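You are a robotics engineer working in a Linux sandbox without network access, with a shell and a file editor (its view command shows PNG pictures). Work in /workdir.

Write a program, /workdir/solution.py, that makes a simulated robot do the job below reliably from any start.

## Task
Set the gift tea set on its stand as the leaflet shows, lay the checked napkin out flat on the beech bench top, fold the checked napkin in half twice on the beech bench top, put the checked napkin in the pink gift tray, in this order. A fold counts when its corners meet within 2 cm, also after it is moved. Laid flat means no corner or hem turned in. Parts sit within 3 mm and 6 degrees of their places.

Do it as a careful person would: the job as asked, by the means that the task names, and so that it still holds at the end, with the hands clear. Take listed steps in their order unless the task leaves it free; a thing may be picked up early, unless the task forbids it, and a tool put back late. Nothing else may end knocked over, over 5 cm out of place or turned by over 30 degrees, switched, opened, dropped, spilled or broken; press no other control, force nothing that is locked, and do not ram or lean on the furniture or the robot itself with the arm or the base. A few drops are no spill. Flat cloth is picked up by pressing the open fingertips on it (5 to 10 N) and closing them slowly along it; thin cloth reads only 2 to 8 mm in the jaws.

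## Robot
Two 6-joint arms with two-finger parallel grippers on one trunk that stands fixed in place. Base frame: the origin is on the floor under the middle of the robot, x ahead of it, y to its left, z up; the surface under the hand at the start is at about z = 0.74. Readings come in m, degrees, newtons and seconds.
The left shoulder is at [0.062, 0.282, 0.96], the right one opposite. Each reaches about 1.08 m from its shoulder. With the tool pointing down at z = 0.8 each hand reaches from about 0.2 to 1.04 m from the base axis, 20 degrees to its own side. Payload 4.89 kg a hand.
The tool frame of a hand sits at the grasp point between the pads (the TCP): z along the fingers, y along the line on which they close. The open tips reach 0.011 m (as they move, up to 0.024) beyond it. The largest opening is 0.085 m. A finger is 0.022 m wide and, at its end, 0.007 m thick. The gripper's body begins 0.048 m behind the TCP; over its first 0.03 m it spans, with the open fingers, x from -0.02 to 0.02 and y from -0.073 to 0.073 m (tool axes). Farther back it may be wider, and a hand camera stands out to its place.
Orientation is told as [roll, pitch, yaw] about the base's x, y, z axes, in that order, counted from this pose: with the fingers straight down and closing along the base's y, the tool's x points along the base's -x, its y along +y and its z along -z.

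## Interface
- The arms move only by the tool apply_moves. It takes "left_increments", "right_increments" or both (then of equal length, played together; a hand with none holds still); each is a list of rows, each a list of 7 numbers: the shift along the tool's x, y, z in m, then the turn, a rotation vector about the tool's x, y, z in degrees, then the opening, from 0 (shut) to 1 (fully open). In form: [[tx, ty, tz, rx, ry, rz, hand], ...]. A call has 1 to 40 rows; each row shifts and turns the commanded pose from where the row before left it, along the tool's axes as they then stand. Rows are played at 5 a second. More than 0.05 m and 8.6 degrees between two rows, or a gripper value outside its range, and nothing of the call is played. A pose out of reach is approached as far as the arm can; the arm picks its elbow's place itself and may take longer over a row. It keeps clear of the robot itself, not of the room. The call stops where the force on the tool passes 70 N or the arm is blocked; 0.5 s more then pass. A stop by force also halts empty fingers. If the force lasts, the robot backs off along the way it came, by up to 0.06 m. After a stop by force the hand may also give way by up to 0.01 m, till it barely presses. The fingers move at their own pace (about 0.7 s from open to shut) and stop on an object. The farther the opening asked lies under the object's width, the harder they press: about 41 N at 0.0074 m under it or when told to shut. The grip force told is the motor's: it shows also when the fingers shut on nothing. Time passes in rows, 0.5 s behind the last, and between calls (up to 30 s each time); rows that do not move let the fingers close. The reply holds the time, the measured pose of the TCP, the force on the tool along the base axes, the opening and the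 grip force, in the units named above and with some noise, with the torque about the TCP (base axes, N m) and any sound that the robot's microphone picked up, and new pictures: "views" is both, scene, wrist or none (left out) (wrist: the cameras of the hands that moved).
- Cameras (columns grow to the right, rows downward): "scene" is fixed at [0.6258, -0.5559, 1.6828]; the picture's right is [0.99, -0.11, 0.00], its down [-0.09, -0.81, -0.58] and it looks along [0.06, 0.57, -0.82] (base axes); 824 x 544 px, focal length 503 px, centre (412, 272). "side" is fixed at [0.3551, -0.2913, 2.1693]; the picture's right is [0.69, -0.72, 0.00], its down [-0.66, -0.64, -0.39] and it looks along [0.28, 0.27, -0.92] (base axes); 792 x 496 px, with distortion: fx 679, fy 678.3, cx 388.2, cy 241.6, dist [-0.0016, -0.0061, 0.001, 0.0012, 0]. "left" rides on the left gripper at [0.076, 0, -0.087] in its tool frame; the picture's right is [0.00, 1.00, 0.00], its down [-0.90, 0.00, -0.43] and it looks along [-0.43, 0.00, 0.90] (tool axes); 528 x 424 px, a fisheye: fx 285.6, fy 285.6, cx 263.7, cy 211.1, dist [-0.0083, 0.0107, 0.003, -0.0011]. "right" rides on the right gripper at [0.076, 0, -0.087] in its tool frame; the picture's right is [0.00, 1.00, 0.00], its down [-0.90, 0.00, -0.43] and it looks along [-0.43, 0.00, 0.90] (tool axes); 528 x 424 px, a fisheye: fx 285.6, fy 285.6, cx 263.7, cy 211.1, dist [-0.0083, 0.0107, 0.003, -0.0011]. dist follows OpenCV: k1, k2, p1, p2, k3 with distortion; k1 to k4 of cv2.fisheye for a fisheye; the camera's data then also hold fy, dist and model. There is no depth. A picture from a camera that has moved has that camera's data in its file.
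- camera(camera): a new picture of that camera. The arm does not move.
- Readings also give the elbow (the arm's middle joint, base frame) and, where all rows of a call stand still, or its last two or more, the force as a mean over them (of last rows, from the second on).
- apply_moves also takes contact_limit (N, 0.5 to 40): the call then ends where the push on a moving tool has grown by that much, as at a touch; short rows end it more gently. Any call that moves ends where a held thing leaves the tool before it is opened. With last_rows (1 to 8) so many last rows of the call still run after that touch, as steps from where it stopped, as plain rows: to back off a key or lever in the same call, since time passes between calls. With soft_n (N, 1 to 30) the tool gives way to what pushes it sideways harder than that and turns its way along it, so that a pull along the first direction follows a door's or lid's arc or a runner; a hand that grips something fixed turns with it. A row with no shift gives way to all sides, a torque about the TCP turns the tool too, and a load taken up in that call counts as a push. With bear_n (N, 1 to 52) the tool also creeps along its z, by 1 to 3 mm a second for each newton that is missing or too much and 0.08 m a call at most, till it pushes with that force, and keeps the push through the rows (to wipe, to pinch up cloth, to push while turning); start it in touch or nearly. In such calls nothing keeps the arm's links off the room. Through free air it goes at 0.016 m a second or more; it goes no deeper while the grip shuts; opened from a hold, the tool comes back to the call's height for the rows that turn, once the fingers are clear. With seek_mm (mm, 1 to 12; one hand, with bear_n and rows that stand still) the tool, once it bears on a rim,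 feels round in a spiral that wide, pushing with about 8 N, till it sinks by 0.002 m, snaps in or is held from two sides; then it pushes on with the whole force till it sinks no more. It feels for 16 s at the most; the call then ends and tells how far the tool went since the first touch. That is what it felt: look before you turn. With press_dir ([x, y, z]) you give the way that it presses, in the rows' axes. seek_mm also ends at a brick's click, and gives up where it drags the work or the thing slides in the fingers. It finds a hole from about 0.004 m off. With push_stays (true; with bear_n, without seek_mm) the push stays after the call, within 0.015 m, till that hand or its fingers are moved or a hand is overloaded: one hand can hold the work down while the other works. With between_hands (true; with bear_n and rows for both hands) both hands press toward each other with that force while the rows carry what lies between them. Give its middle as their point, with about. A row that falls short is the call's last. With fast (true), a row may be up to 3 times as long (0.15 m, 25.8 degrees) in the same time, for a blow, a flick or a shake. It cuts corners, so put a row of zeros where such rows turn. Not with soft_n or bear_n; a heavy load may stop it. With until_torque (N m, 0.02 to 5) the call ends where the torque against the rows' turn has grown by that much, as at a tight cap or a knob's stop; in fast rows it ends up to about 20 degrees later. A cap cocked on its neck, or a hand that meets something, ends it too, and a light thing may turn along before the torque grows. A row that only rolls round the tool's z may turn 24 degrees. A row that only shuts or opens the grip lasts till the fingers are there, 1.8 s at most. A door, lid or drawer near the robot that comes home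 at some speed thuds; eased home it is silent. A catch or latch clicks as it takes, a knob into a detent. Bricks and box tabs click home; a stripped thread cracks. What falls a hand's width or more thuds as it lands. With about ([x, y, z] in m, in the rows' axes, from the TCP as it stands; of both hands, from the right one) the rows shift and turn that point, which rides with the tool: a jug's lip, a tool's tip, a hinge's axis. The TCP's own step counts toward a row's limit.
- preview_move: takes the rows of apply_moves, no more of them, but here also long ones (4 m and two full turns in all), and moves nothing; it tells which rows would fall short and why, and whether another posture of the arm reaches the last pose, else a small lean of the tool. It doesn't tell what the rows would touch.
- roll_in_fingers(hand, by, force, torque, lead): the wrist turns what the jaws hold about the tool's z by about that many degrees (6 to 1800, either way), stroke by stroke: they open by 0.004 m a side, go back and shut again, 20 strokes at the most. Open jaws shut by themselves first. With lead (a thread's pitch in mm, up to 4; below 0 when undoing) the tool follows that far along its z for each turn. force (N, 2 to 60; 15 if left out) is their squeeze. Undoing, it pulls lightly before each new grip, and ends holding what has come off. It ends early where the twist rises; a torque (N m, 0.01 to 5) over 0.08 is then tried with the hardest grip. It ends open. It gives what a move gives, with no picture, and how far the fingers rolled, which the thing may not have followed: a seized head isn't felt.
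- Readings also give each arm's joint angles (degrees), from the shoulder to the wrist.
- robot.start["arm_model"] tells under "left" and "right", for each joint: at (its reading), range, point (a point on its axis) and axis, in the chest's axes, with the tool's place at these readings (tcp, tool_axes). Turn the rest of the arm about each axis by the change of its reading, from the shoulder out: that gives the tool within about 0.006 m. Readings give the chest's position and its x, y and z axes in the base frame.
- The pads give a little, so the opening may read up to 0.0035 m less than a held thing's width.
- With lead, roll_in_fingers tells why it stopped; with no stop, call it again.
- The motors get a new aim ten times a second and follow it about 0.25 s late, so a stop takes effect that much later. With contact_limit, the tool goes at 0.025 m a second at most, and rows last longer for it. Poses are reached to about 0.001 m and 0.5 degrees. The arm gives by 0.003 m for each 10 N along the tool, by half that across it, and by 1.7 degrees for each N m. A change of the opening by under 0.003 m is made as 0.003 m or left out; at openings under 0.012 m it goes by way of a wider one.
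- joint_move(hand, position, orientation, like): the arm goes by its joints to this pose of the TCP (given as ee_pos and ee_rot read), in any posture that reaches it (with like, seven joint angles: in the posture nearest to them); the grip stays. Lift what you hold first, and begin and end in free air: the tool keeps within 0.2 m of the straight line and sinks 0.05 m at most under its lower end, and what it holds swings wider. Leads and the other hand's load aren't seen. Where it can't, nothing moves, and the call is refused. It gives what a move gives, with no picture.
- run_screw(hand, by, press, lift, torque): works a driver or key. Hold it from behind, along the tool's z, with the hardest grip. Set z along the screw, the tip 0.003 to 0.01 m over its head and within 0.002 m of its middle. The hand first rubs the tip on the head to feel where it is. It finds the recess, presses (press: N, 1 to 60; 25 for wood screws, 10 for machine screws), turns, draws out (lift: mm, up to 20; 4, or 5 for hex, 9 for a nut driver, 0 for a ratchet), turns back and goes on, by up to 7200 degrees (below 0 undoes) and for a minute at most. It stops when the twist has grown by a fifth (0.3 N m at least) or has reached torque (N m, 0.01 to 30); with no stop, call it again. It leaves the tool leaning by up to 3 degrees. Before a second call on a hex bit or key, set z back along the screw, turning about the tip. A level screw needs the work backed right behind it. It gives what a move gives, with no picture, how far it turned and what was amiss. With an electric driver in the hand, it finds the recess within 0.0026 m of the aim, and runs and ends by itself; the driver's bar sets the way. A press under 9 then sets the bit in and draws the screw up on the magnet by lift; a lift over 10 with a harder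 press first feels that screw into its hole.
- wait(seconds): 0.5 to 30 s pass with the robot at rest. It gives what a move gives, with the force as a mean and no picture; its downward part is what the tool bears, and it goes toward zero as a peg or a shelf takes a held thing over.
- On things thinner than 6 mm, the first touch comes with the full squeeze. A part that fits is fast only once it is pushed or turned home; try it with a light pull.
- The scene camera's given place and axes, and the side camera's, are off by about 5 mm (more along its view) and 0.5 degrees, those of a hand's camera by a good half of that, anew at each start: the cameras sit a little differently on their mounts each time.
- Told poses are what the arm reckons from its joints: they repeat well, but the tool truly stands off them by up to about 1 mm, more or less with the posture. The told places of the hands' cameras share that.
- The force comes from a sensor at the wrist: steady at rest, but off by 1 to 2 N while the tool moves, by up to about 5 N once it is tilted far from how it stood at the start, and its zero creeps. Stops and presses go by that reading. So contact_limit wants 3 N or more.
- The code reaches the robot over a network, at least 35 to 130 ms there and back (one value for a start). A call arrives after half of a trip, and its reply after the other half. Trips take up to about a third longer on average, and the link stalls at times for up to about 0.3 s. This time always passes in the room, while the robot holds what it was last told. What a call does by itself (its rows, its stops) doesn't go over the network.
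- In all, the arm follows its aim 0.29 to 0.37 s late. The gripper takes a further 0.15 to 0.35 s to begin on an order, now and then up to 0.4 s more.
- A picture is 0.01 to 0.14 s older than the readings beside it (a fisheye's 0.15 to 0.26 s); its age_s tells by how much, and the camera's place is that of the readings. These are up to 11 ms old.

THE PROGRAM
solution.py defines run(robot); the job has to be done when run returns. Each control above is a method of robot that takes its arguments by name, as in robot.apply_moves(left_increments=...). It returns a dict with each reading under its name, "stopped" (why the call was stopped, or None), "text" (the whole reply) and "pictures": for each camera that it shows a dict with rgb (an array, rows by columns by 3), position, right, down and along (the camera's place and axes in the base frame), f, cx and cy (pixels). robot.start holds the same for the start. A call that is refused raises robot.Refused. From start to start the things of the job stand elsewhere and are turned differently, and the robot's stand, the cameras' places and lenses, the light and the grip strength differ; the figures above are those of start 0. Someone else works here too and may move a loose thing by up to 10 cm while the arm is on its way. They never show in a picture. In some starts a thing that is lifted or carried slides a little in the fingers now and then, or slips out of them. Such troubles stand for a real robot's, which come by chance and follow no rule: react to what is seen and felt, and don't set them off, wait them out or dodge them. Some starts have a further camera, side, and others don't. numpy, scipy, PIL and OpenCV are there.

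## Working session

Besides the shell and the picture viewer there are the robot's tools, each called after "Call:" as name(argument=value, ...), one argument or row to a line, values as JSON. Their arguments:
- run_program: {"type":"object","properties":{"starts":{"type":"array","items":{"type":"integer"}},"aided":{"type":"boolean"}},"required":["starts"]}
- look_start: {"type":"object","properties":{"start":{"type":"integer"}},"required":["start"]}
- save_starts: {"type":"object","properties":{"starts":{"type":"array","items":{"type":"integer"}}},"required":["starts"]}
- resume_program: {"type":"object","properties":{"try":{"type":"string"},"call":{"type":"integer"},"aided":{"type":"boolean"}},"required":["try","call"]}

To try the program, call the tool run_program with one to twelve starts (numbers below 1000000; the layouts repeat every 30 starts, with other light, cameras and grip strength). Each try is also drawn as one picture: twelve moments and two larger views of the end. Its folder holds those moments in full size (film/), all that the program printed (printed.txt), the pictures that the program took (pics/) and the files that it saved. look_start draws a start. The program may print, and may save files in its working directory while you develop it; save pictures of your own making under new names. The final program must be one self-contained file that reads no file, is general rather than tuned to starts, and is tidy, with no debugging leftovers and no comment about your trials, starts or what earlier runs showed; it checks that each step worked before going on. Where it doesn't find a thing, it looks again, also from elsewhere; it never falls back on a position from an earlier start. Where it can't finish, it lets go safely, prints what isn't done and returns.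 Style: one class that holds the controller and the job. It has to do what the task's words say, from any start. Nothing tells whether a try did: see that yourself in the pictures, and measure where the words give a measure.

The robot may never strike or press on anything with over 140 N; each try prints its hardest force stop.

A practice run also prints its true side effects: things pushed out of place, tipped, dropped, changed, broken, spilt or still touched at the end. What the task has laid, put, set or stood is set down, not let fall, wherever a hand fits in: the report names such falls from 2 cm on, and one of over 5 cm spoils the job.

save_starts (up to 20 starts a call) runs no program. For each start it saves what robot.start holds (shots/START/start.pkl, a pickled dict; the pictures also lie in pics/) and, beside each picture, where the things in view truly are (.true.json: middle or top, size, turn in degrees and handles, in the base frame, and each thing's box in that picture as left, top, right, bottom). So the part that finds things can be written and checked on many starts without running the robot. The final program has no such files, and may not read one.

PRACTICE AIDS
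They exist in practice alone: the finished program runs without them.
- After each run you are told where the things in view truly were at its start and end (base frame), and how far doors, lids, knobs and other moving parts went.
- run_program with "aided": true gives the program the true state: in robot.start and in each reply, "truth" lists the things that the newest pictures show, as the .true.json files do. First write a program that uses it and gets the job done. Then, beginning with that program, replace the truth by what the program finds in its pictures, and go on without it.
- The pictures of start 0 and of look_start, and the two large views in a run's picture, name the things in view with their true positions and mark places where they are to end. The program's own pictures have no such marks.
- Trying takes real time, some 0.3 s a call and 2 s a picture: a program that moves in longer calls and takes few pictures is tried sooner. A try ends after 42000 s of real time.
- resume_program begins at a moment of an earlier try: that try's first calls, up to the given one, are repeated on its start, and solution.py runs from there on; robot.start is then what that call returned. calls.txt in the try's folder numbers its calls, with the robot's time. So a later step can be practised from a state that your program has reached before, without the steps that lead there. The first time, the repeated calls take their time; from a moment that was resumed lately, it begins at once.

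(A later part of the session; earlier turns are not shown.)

View /workdir/v/sc.png

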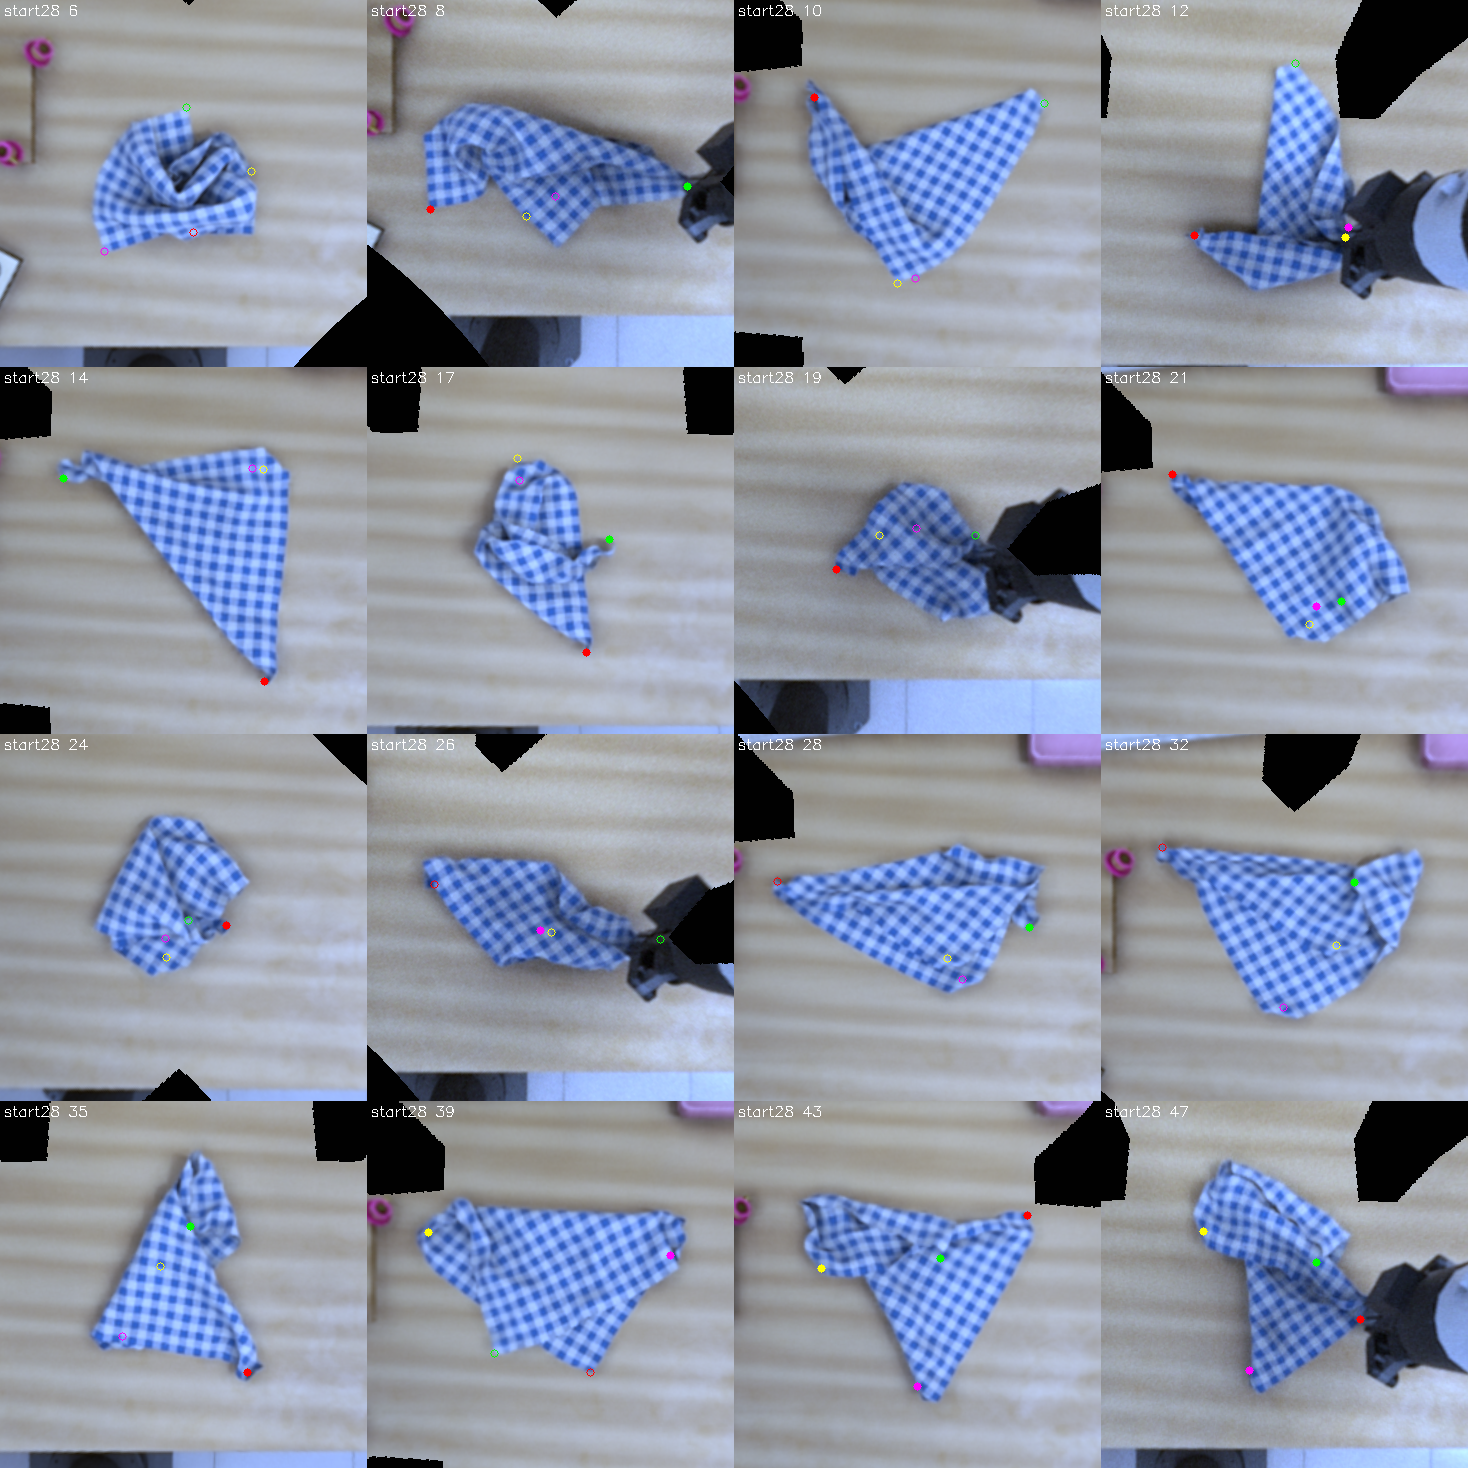

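```bash
cd /workdir && ls . src dev && wc -l src/* && cat src/a_head.py src/b_motion.py
```

```text
.:
__pycache__
dev
lg.sh
mk.sh
mont.py
pics
runs
shots
solution.py
src
start0
truth.py
v

dev:
base.py
base2.py
cam.py
e1.py
e10.py
e11.py
e2.py
e3.py
e4.py
e5.py
e6.py
e7.py
e8.py
e9.py
f_cloth_arcfold.txt
f_cloth_ridge.txt
g_fold_wipe.txt
kin.py
log.py
m1.py
m2.py
m3.py
m4.py
m5.py
m6.py
nl.sh
off.py
rl.sh
sim.py
state.py
t_after.py
t_cal.py
t_camoff.py
t_col.py
t_dry.py
t_edge.py
t_edge2.py
t_edge3.py
t_f1.py
t_f2.py
t_fing.py
t_first.py
t_fit0.py
t_fit1.py
t_fold.py
t_fold2.py
t_fold3.py
t_fold4.py
t_folded.py
t_home.py
t_id.py
t_last.py
t_lies.py
t_load.py
t_mask.py
t_noplan.py
t_pair.py
t_pair0.py
t_parts.py
t_peek.py
t_plan.py
t_plan2.py
t_plan3.py
t_plan4.py
t_plan5.py
t_rel.py
t_restand.py
t_ridge.py
t_sc.py
t_scene.py
t_seat.py
t_seq.py
t_shape.py
t_stand.py
t_stock.py
t_stock2.py
t_survey.py
t_tips.py
t_top.py
t_twist.py
t_views.py
t_why.py
t_x4.py
t_yaw.py
tl.sh
tools.py
v.sh
x1.py
x1v.sh
x2.py
x3.py
x4.py
x5.py
xl.sh
xv.sh
xx.py

src:
a_head.py
a_model.py
b_motion.py
c_scene.py
d_tea.py
e_tray.py
f_cloth.py
g_fold.py
   225 src/a_head.py
   178 src/a_model.py
   235 src/b_motion.py
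   149 src/c_scene.py
   349 src/d_tea.py
    55 src/e_tray.py
   390 src/f_cloth.py
   176 src/g_fold.py
  1757 total
"""Sets the gift tea set on its stand, then lays out, folds and trays the checked napkin."""
import contextlib
import functools
import itertools

import cv2
import numpy as np
from scipy.ndimage import gaussian_filter1d, map_coordinates
from scipy.optimize import least_squares, minimize
from scipy.spatial.transform import Rotation

UP = np.array([0.0, 0.0, 1.0])
SIDE = {"left": 1, "right": -1}
OTHER = {"left": "right", "right": "left"}

# The robot: lengths in m, openings as fractions of the widest one.
JAWS = 0.085
TIP = 0.024
CAMERA = np.array([0.076, 0.0, -0.087])
JOINT_LOW = np.array([-165, -42, 16, -60, 22, -170])
JOINT_HIGH = np.array([165, 105, 154, 265, 158, 170])
LINK_RADII = np.array([0.06, 0.06, 0.05, 0.05, 0.05, 0.045, 0.035, 0.035, 0.02])
PAD_EDGES = np.array([[[12.4, 42.6, -21.3], [12.4, 42.6, 1.7]], [[8.9, 43.1, 10.7], [8.9, 47.6, 10.7]],
                      [[-4.6, 42.6, 10.7], [6.4, 42.6, 10.7]]]) / 1000

# The things of the job: half length, half width and height.
BENCH = 0.74
STAND = (0.1, 0.058, 0.014)
BOARD = (0.115, 0.07, 0.013)
TRAY = (0.11, 0.11, 0.022)
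NAPKIN = 0.297
SHIFTS = (0.0, 0.07, -0.07)
GATHER = 0.036
RIDGE = 0.07
SEATS = np.array([[0.0, 0.0245], [-0.072, -0.0315], [-0.024, -0.0315], [0.024, -0.0315], [0.072, -0.0315]])
SEAT_RADII = np.array([0.0194, 0.0157, 0.0157, 0.0157, 0.0157])


def unit(v):
    v = np.asarray(v, float)
    return v / (np.linalg.norm(v) + 1e-12)


def level(v, z=0.0):
    """The point over or under v at the height z."""
    return np.array([v[0], v[1], z], float)


def heading(degrees):
    return np.array([np.cos(np.radians(degrees)), np.sin(np.radians(degrees)), 0.0])


def bearing_of(v):
    return np.degrees(np.arctan2(v[1], v[0]))


def angle(a, b):
    return np.degrees(np.arccos(np.clip(unit(a) @ unit(b), -1, 1)))


def turn(axis, degrees):
    return Rotation.from_rotvec(unit(axis) * np.radians(degrees)).as_matrix()


def swing(a, b):
    """The shortest turn that takes the direction a to b, as a rotation vector."""
    return unit(np.cross(a, b)) * np.radians(angle(a, b))


def tool(camera_side, toward=UP, lean=0.0):
    """Axes of a tool that points down, its body then leaned toward a level direction."""
    x = unit(level(camera_side))
    axes = np.column_stack([x, np.cross(-UP, x), -UP])
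    return turn(np.cross(UP, toward), lean) @ axes if lean else axes


def project(picture, points):
    """Pixels at which a hand camera shows the points."""
    q = (points - picture["position"]) @ picture["axes"]
    r = np.hypot(q[..., 0], q[..., 1]) + 1e-12
    t = np.arctan2(r, q[..., 2])
    k, t2 = picture["dist"], t * t
    scale = t * (1 + t2 * (k[0] + t2 * (k[1] + t2 * (k[2] + t2 * k[3])))) / r
    return q[..., :2] * scale[..., None] * picture["focal"] + picture["centre"]


def tones(image, blur=0.7):
    """Blueness, greenness and brightness of an image in which the beech is grey."""
    red, green, blue = np.log(cv2.GaussianBlur(image, (0, 0), blur) + 4).transpose(2, 0, 1)
    return blue - red, green - red - 0.45 * (blue - red), green


def grown(mask, cells):
    """The mask grown, or below zero shrunk, by so many cells."""
    size = 2 * int(round(abs(cells))) + 1
    disc = cv2.getStructuringElement(cv2.MORPH_ELLIPSE, (size, size))
    return (cv2.dilate if cells > 0 else cv2.erode)(mask.astype(np.uint8), disc) > 0


def blobs(mask, least):
    """The connected parts of a mask that have at least so many cells, largest first."""
    _, labels, stats, _ = cv2.connectedComponentsWithStats(mask.astype(np.uint8))
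    areas = stats[1:, cv2.CC_STAT_AREA]
    return [labels == i + 1 for i in np.argsort(-areas) if areas[i] >= least]


def rectangle(points):
    """Middle, yaw and side lengths of the least rectangle round these points of the bench."""
    middle, sides, yaw = cv2.minAreaRect((points[:, :2] * 1000).astype(np.float32))
    return level(middle) / 1000 + BENCH * UP, yaw, np.array(sides) / 1000


def box_gap(points, place, size):
    """Distance of the points from a box that stands on the bench at place (middle, yaw); below zero inside."""
    local = (points - place[0]) @ turn(UP, place[1])
    out = np.abs(local - [0, 0, size[2] - 1]) - [size[0], size[1], 1]
    return np.linalg.norm(np.maximum(out, 0), axis=-1) + np.minimum(out.max(-1), 0)


def arm(hand, p, axes):
    """Joint angles and link segments of the arm that holds its tool there; None out of reach."""
    side, z = SIDE[hand], axes[:, 2]
    base, wrist = np.array([0.06, 0.42 * side, 0.96]), p - 0.242 * z
    w = wrist - base
    radius = np.hypot(w[0], w[1])
    if radius < 0.15:
        return None
    pan = np.arctan2(w[1], w[0]) + side * np.arcsin(0.134 / radius)
    out = np.array([np.cos(pan), np.sin(pan), 0.0])
    inward = side * np.array([out[1], -out[0], 0.0])
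    bend = unit(np.cross(inward, z)) * side
    u, v = w @ out - 0.1 * bend @ out, w[2] - 0.1 * bend[2]
    cosine = (u * u + v * v - 0.425 ** 2 - 0.392 ** 2) / (2 * 0.425 * 0.392)
    if abs(cosine) > 0.99:
        return None
    elbow = np.arccos(cosine)
    shoulder = np.arctan2(u, v) - np.arctan2(0.392 * np.sin(elbow), 0.425 + 0.392 * cosine)
    joints = np.degrees([-side * pan, shoulder, elbow, shoulder + elbow + np.arctan2(bend[2], bend @ out),
                         np.arccos(z @ inward), side * np.arctan2(-axes[:, 1] @ bend, -axes[:, 0] @ bend)])
    joints[3] = (joints[3] + 76) % 360 - 76
    knee, cuff = base + 0.425 * (np.sin(shoulder) * out + np.cos(shoulder) * UP), base + u * out + v * UP
    links = [(base + 0.138 * inward, knee + 0.138 * inward), (knee + 0.16 * inward, knee), (knee, cuff),
             (cuff, cuff + 0.134 * inward), (wrist - 0.1 * bend, wrist), (wrist, p - 0.1 * z),
             (p + axes @ CAMERA, p + axes @ [-0.04, 0, -0.1]),
             (p + axes @ [0, -0.04, -0.05], p + axes @ [0, 0.04, -0.05]), (p - 0.05 * z, p)]
    return joints, np.array(links)


def link_points(links):
    steps = np.linspace(0, 1, 7)[None, :, None]
    return (links[:, :1] + (links[:, 1:] - links[:, :1]) * steps).reshape(-1, 3), np.repeat(LINK_RADII, 7)


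def arm_gap(links, others):
    (a, ra), (b, rb) = link_points(links), link_points(others)
    return (np.linalg.norm(a[:, None] - b, axis=-1) - ra[:, None] - rb).min()


def reach(hand, p, axes):
    """Like arm, but None also where a joint is near its end."""
    found = arm(hand, p, axes)
    return found if found and (found[0] > JOINT_LOW).all() and (found[0] < JOINT_HIGH).all() else None


def tip_reach(opening):
    return np.interp(opening, [0, 0.15, 0.3, 0.45, 0.6, 0.8, 1], [23.9, 24.4, 23.7, 22.8, 20.7, 16.7, 10.9]) / 1000


def gripper_sections(opening):
    """Cross-sections of one finger and its links: inner y, outer y, half width in x, z (tool axes)."""
    a, z = opening * JAWS / 2, tip_reach(opening)
    return np.array([[a, a + 0.008, 0.011, z], [a, a + 0.009, 0.011, z - 0.02], [a, a + 0.014, 0.011, z - 0.037],
                     [a, a + 0.031, 0.0135, z - 0.045], [a * 0.7, a + 0.033, 0.0195, z - 0.056],
                     [0, 0.06 + 0.013 * opening, 0.02, -0.062], [0, 0.05, 0.038, -0.08], [0, 0.045, 0.045, -0.2]])


def gripper_points(opening, spacing=0.006):
    """Points on the gripper and on its camera, in tool axes."""
    sections, points = gripper_sections(opening), []
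    for a, b in zip(sections, sections[1:]):
        for t in np.linspace(0, 1, min(5, 2 + int((a[3] - b[3]) / spacing)))[:-1]:
            inner, outer, half, z = a + t * (b - a)
            points += [(x * half, s * y, z) for x in (-1, 0, 1) for y in np.linspace(inner, outer, 3) for s in (-1, 1)]
    box = CAMERA + np.array(list(itertools.product((-0.015, 0.02), (-0.022, 0, 0.022), (-0.03, 0.01))))
    return np.vstack([points, box])


def gripper_gap(balls, p, axes, opening):
    """Least distance of the balls (x, y, z, radius) from the gripper, for each of its poses."""
    q = (balls[:, :3] - p[:, None]) @ axes
    *sizes, heights = gripper_sections(opening)[::-1].T
    inner, outer, half = (np.interp(q[..., 2], heights, size) for size in sizes)
    x, y = np.abs(q[..., 0]), np.abs(q[..., 1])
    out = np.stack([x - half, np.maximum(inner - y, y - outer), q[..., 2] - heights[-1]], -1)
    gap = np.linalg.norm(np.maximum(out, 0), axis=-1) + np.minimum(out.max(-1), 0)
    return (np.minimum(gap, np.linalg.norm(q - CAMERA, axis=-1) - 0.035) - balls[:, 3]).min(-1, initial=1.0)


def joined(frame, pose):
    """A pose (or many) that is given within a frame, in the frame's surroundings."""
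    return frame[0] + pose[0] @ frame[1].T, frame[1] @ pose[1]


def within(frame, pose):
    return (pose[0] - frame[0]) @ frame[1], frame[1].T @ pose[1]


def between(hand, start, goal, fractions):
    """Poses on the way from start to goal; the tool rolls the way its last joint can go."""
    (p, axes), (p1, axes1) = start, goal
    tilt, roll = turns(hand, start, goal)
    return [(p + f * (p1 - p), Rotation.from_rotvec(tilt * f).as_matrix() @ axes @ turn(UP, roll * f))
            for f in fractions]


def turns(hand, start, goal):
    tilt = swing(start[1][:, 2], goal[1][:, 2])
    rest = (Rotation.from_rotvec(tilt).as_matrix() @ start[1]).T @ goal[1]
    roll = np.degrees(np.arctan2(rest[1, 0], rest[0, 0]))
    a, b = arm(hand, *start), arm(hand, *goal)
    if a and b:
        roll += 360 * np.round((SIDE[hand] * (a[0][5] - b[0][5]) - roll) / 360)
    return tilt, roll


class Trouble(Exception):
    """A step could not be done as planned."""


class TeaSetJob:
    """Controller of the two arms and the job that they do."""

    def __init__(self, robot):
        self.robot = robot
        self.reading = robot.start
        self.opening = {hand: 1.0 for hand in SIDE}
        self.mount = {hand: CAMERA for hand in SIDE}
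        self.balance = {hand: np.ones(3, np.float32) for hand in SIDE}
        self.front = self.right_edge = self.leaflet = self.stand = self.board = None
        self.tray = self.tray_home = self.napkin = self.heap = None
        self.loose, self.placed, self.play = [], {}, PLAY

    # ------------------------------------------------------------------ motion

    def pose(self, hand):
        turned = Rotation.from_euler("xyz", self.reading[hand + "_ee_rot"], degrees=True).as_matrix()
        return np.array(self.reading[hand + "_ee_pos"], float), turned @ np.diag([-1.0, 1.0, -1.0])

    def width(self, hand):
        return self.reading[hand + "_opening"]

    def holding(self, hand):
        return self.opening[hand] < 0.05 and self.width(hand) > 0.0007

    def force(self, hand):
        return np.array(self.reading[hand + "_contact_force"], float)

    @staticmethod
    def to(p=None, axes=None, opening=None, rows=1):
        """A waypoint; what is left out stays as it is."""
        return p, axes, opening, rows

    def move(self, ways, step=0.04, degrees=8.0, **options):
        """Plays the hands' waypoints together. True if a touch ended the move early."""
        now = {hand: (self.pose(hand), self.opening[hand]) for hand in ways}
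        rows = {hand: [] for hand in ways}
        for waypoints in itertools.zip_longest(*ways.values(), fillvalue=self.to()):
            goals, count = {}, 1
            for hand, (p, axes, opening, least) in zip(ways, waypoints):
                start, was = now[hand]
                goal = (start[0] if p is None else p, start[1] if axes is None else axes)
                goals[hand] = (goal, was if opening is None else float(np.clip(opening, 0, 1)))
                tilt, roll = turns(hand, start, goal)
                count = max(count, least, int(np.ceil(np.linalg.norm(goal[0] - start[0]) / step)),
                            int(np.ceil(np.hypot(np.degrees(np.linalg.norm(tilt)), roll) / degrees)))
            for hand, (goal, opening) in goals.items():
                poses = between(hand, now[hand][0], goal, np.linspace(0, 1, count + 1))
                for (p, axes), (p1, axes1), g in zip(poses, poses[1:], np.linspace(now[hand][1], opening, count + 1)[1:]):
                    spin = Rotation.from_matrix(axes.T @ axes1).as_rotvec(degrees=True)
                    rows[hand].append([float(v) for v in (*((p1 - p) @ axes), *spin, g)])
            now = goals
        for first in range(0, len(rows[hand]), 40):
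            chunk = {hand + "_increments": rows[hand][first:first + 40] for hand in ways}
            self.reading = self.robot.apply_moves(**chunk, **options)
            for hand in ways:
                self.opening[hand] = chunk[hand + "_increments"][-1][6]
            if self.reading["stopped"]:
                if "contact_limit" in options:
                    return True
                raise Trouble("a move was stopped: " + self.reading["stopped"])
        for hand, ((p, axes), _) in now.items():
            if not options and np.linalg.norm(self.pose(hand)[0] - p) > 0.008:
                raise Trouble(f"the {hand} hand fell short of its place")
        return False

    def go(self, hand, *waypoints, **options):
        return self.move({hand: list(waypoints)}, **options)

    def free(self, poses):
        """Whether the arms reach these poses, clear of each other, the bench and the leaflet."""
        arms = {hand: reach(hand, *poses[hand]) if hand in poses else arm(hand, *self.pose(hand)) for hand in SIDE}
        if any(arms[hand] is None for hand in poses):
            return False
        for hand in poses:
            points, radii = link_points(arms[hand][1])
            points, radii = points[:-14], radii[:-14]
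            if (points[:, 2] - radii < BENCH).any() or (self.leaflet_gap(points) < radii + 0.005).any():
                return False
        return None in arms.values() or arm_gap(arms["left"][1], arms["right"][1]) > 0.014

    def leaflet_gap(self, points):
        """Distance of the points from the wedge that the leaning leaflet fills."""
        if self.leaflet is None:
            return np.ones(points.shape[:-1])
        foot, back, half = self.leaflet
        q = points - foot
        return np.max([0.59 * q[..., 2] - 0.81 * q @ back, np.abs(q @ np.cross(UP, back)) - half, q[..., 2] - 0.27], 0)

    def passable(self, stations):
        """Whether the way through these stations (each: hand -> pose) is free."""
        if not all(self.free(station) for station in stations[1:]):
            return False
        for a, b in zip(stations, stations[1:]):
            ways = {hand: between(hand, a[hand], b[hand], np.linspace(0, 1, 7)[1:-1]) for hand in b}
            if not all(self.free(dict(zip(ways, poses))) for poses in zip(*ways.values())):
                return False
        return True

    @staticmethod
    def aloft(pose, floor):
        """The pose, raised till all of the gripper is above the floor."""
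        p, axes = pose
        lowest = p[2] + min((gripper_points(opening, 1) @ axes[2]).min() for opening in (0, 1))
        return p + max(0.0, floor - lowest) * UP, axes

    def route(self, goals, floor=BENCH + 0.1):
        """Stations that take the hands to their goals over everything on the bench, or None."""
        start = {hand: self.pose(hand) for hand in goals}
        lifted, above = ({hand: self.aloft(poses[hand], floor) for hand in goals} for poses in (start, goals))
        rest = {hand: np.array([0.5, 0.3 * SIDE[hand], floor + 0.1]) for hand in goals}
        resting = [{hand: (rest[hand], tool(poses[hand][1][:, 0])) for hand in goals} for poses in (lifted, above)]
        for start, first in itertools.product(([lifted], [lifted, *resting]), (None, *goals)[:2 * len(goals) - 1]):
            stations = start + ([{**start[-1], first: above[first]}] if first else []) + [above, goals]
            if self.passable(stations):
                return stations
        return None

    def travel(self, goals, opening=None, floor=BENCH + 0.1):
        stations = self.route(goals, floor)
        if stations is None:
            self.park(*(OTHER[hand] for hand in goals))
            stations = self.route(goals, floor)
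        if stations is None:
            raise Trouble("no free way for the arm")
        self.move({hand: [self.to(*station[hand], opening if i else None) for i, station in enumerate(stations)]
                   + [self.to(rows=2)] for hand in goals})

    def ways_aside(self, hand):
        """A free way that takes the hand to its resting place beside the work, or None; and the plainest way there."""
        place, now = np.array([0.45, 0.47 * SIDE[hand], 1.0]), self.pose(hand)
        start = self.aloft(now, BENCH + 0.07)
        upright = tool(start[1][:, 0])
        goals = [(place, tool(side)) for side in (upright[:, 0], heading(180), heading(90 * SIDE[hand]))]
        detours = [[], [(start[0] + 0.03 * UP, upright)], [(np.array([0.6, start[0][1] + 0.1 * SIDE[hand], 0.93]), upright)]]
        ways = [[start, *detour, goal] for detour in detours for goal in goals]
        return next((way for way in ways if self.passable([{hand: pose} for pose in [now, *way]])), None), ways[4]

    def park(self, *hands):
        for hand in (hand for hand in hands if not self.holding(hand)):
            way, blind = self.ways_aside(hand)
            if np.linalg.norm(self.pose(hand)[0] - blind[-1][0]) > 0.01:
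                other = None if way else self.ways_aside(OTHER[hand])[0]
                if other and not self.holding(OTHER[hand]):
                    self.go(OTHER[hand], *(self.to(*pose) for pose in other))
                    way = self.ways_aside(hand)[0]
                self.go(hand, *(self.to(*pose) for pose in way or blind))

    def effort(self, hand, pose):
        """How far the joints have to go to this pose, in degrees."""
        a, b = arm(hand, *self.pose(hand)), arm(hand, *pose)
        return np.abs(a[0] - b[0]).max() + 0.3 * abs(b[0][5]) if a and b else 360.0

    # ------------------------------------------------------------------ pictures

    def shoot(self, hand):
        return self.develop(hand, self.robot.camera(camera=hand)["pictures"][hand])

    def develop(self, hand, raw):
        """A hand camera's picture with its calibrated place and a mask of what the gripper leaves visible."""
        p, axes = self.pose(hand)
        picture = {"rgb": raw["rgb"] * self.balance[hand], "hand": hand, "tool": (p, axes), "dist": raw["dist"],
                   "focal": np.array([raw["f"], raw["fy"]]), "centre": np.array([raw["cx"], raw["cy"]]),
                   "position": p + axes @ self.mount[hand], "axes": np.column_stack([raw["right"], raw["down"], raw["along"]])}
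        rows, columns = np.indices(raw["rgb"].shape[:2])
        seen = (np.hypot(columns - raw["cx"], rows - raw["cy"]) < 1.02 * raw["f"]).astype(np.uint8)
        sections = gripper_sections(np.clip(self.width(hand) / JAWS, 0, 1))[:-1]
        for a, b, side in ((a, b, side) for a, b in zip(sections, sections[1:]) for side in (-1, 1)):
            corners = [(x * (s[2] + 0.001), side * y, s[3] + 0.001) for s in (a, b) for x in (-1, 1)
                       for y in np.linspace(s[0] - 0.002, s[1] + 0.003, 4)]
            pixels = project(picture, p + np.array(corners) @ axes.T)
            cv2.fillConvexPoly(seen, cv2.convexHull(pixels.round().astype(np.int32)), 0)
        picture["seen"] = seen
        return picture

    def calibrate(self, pictures):
        """Finds where a camera truly sits from the edges of the open fingers in its pictures."""
        first = pictures[0]
        p, axes = first["tool"]
        shade = np.mean([np.log(cv2.GaussianBlur(picture["rgb"][..., 0], (0, 0), 0.8) + 4) for picture in pictures], 0)
        edges = np.linspace(PAD_EDGES[:, 0], PAD_EDGES[:, 1], 12)
        points = p + np.stack([edges, edges * [1, -1, 1]]) @ axes.T
        along = np.diff(project(first, points[:, [0, -1]]), axis=1)
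        across = along[..., ::-1] * [1, -1] / np.linalg.norm(along, axis=-1, keepdims=True)
        across *= np.array([[-1, 1, 1], [1, -1, -1]])[:, None, :, None]

        def dullness(millimetres):
            pixels = project({**first, "position": p + axes @ CAMERA + first["axes"] @ millimetres / 1000}, points)
            light, dark = (map_coordinates(shade, (pixels + s * across).T[::-1], order=1) for s in (1, -1))
            return -np.sqrt(np.maximum((light - dark).mean(1), 0)).sum()

        rough = min(itertools.product(range(-9, 10), range(-9, 10), range(-12, 13, 2)), key=dullness)
        fine = minimize(dullness, rough, method="Nelder-Mead", options={"initial_simplex": rough + np.eye(4, 3)})
        self.mount[first["hand"]] = CAMERA + first["axes"] @ fine.x / 1000 @ axes
        for picture in pictures:
            picture["position"] = joined(picture["tool"], (self.mount[first["hand"]], np.eye(3)))[0]

    @staticmethod
    def viewpoint(target, distance, bearing, tilt):
        """Tool pose whose camera sees the target from that bearing, tilt degrees off the vertical."""
        side = heading(bearing)
        axes = tool(side, side, tilt - 15)
        return target - axes @ (CAMERA + distance * np.array([-0.259, 0, 0.966])), axes

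    def look(self, hands, target, distance, bearings=range(0, 360, 45), tilts=(5, 15, 30)):
        """A picture of the target from the handiest of these viewpoints, or None."""
        for tilt in tilts:
            options = [(hand, self.viewpoint(target, distance, bearing, tilt)) for hand in hands for bearing in bearings]
            options = [(hand, pose) for hand, pose in options if reach(hand, *pose)]
            for hand, pose in sorted(options, key=lambda option: self.effort(*option)):
                if np.linalg.norm(level(self.pose(OTHER[hand])[0] - target)) < 0.27 or not self.route({hand: pose}):
                    self.park(OTHER[hand])
                if self.route({hand: pose}):
                    self.travel({hand: pose}, 1.0)
                    return self.shoot(hand)
        return None

    @staticmethod
    def plan_view(pictures, low, high, cell, z=BENCH):
        """The plane at height z as seen from straight above: colours, what was seen, and the cells' places."""
        x, y = np.meshgrid(np.arange(low[0], high[0], cell), np.arange(low[1], high[1], cell), indexing="ij")
        places = np.stack([x, y, np.full_like(x, z)], -1)
        image, best = np.ones(places.shape, np.float32), np.zeros(x.shape)
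        for picture in pictures:
            u, v = project(picture, places).astype(np.float32).transpose(2, 0, 1)
            rays = picture["position"] - places
            steep = rays[..., 2] / (rays ** 2).sum(-1) * cv2.remap(picture["seen"], u, v, cv2.INTER_NEAREST)
            better = steep > best
            image[better] = cv2.remap(picture["rgb"], u, v, cv2.INTER_LINEAR, borderMode=cv2.BORDER_REPLICATE)[better]
            best = np.maximum(best, steep)
        return image, best > 0, places
```

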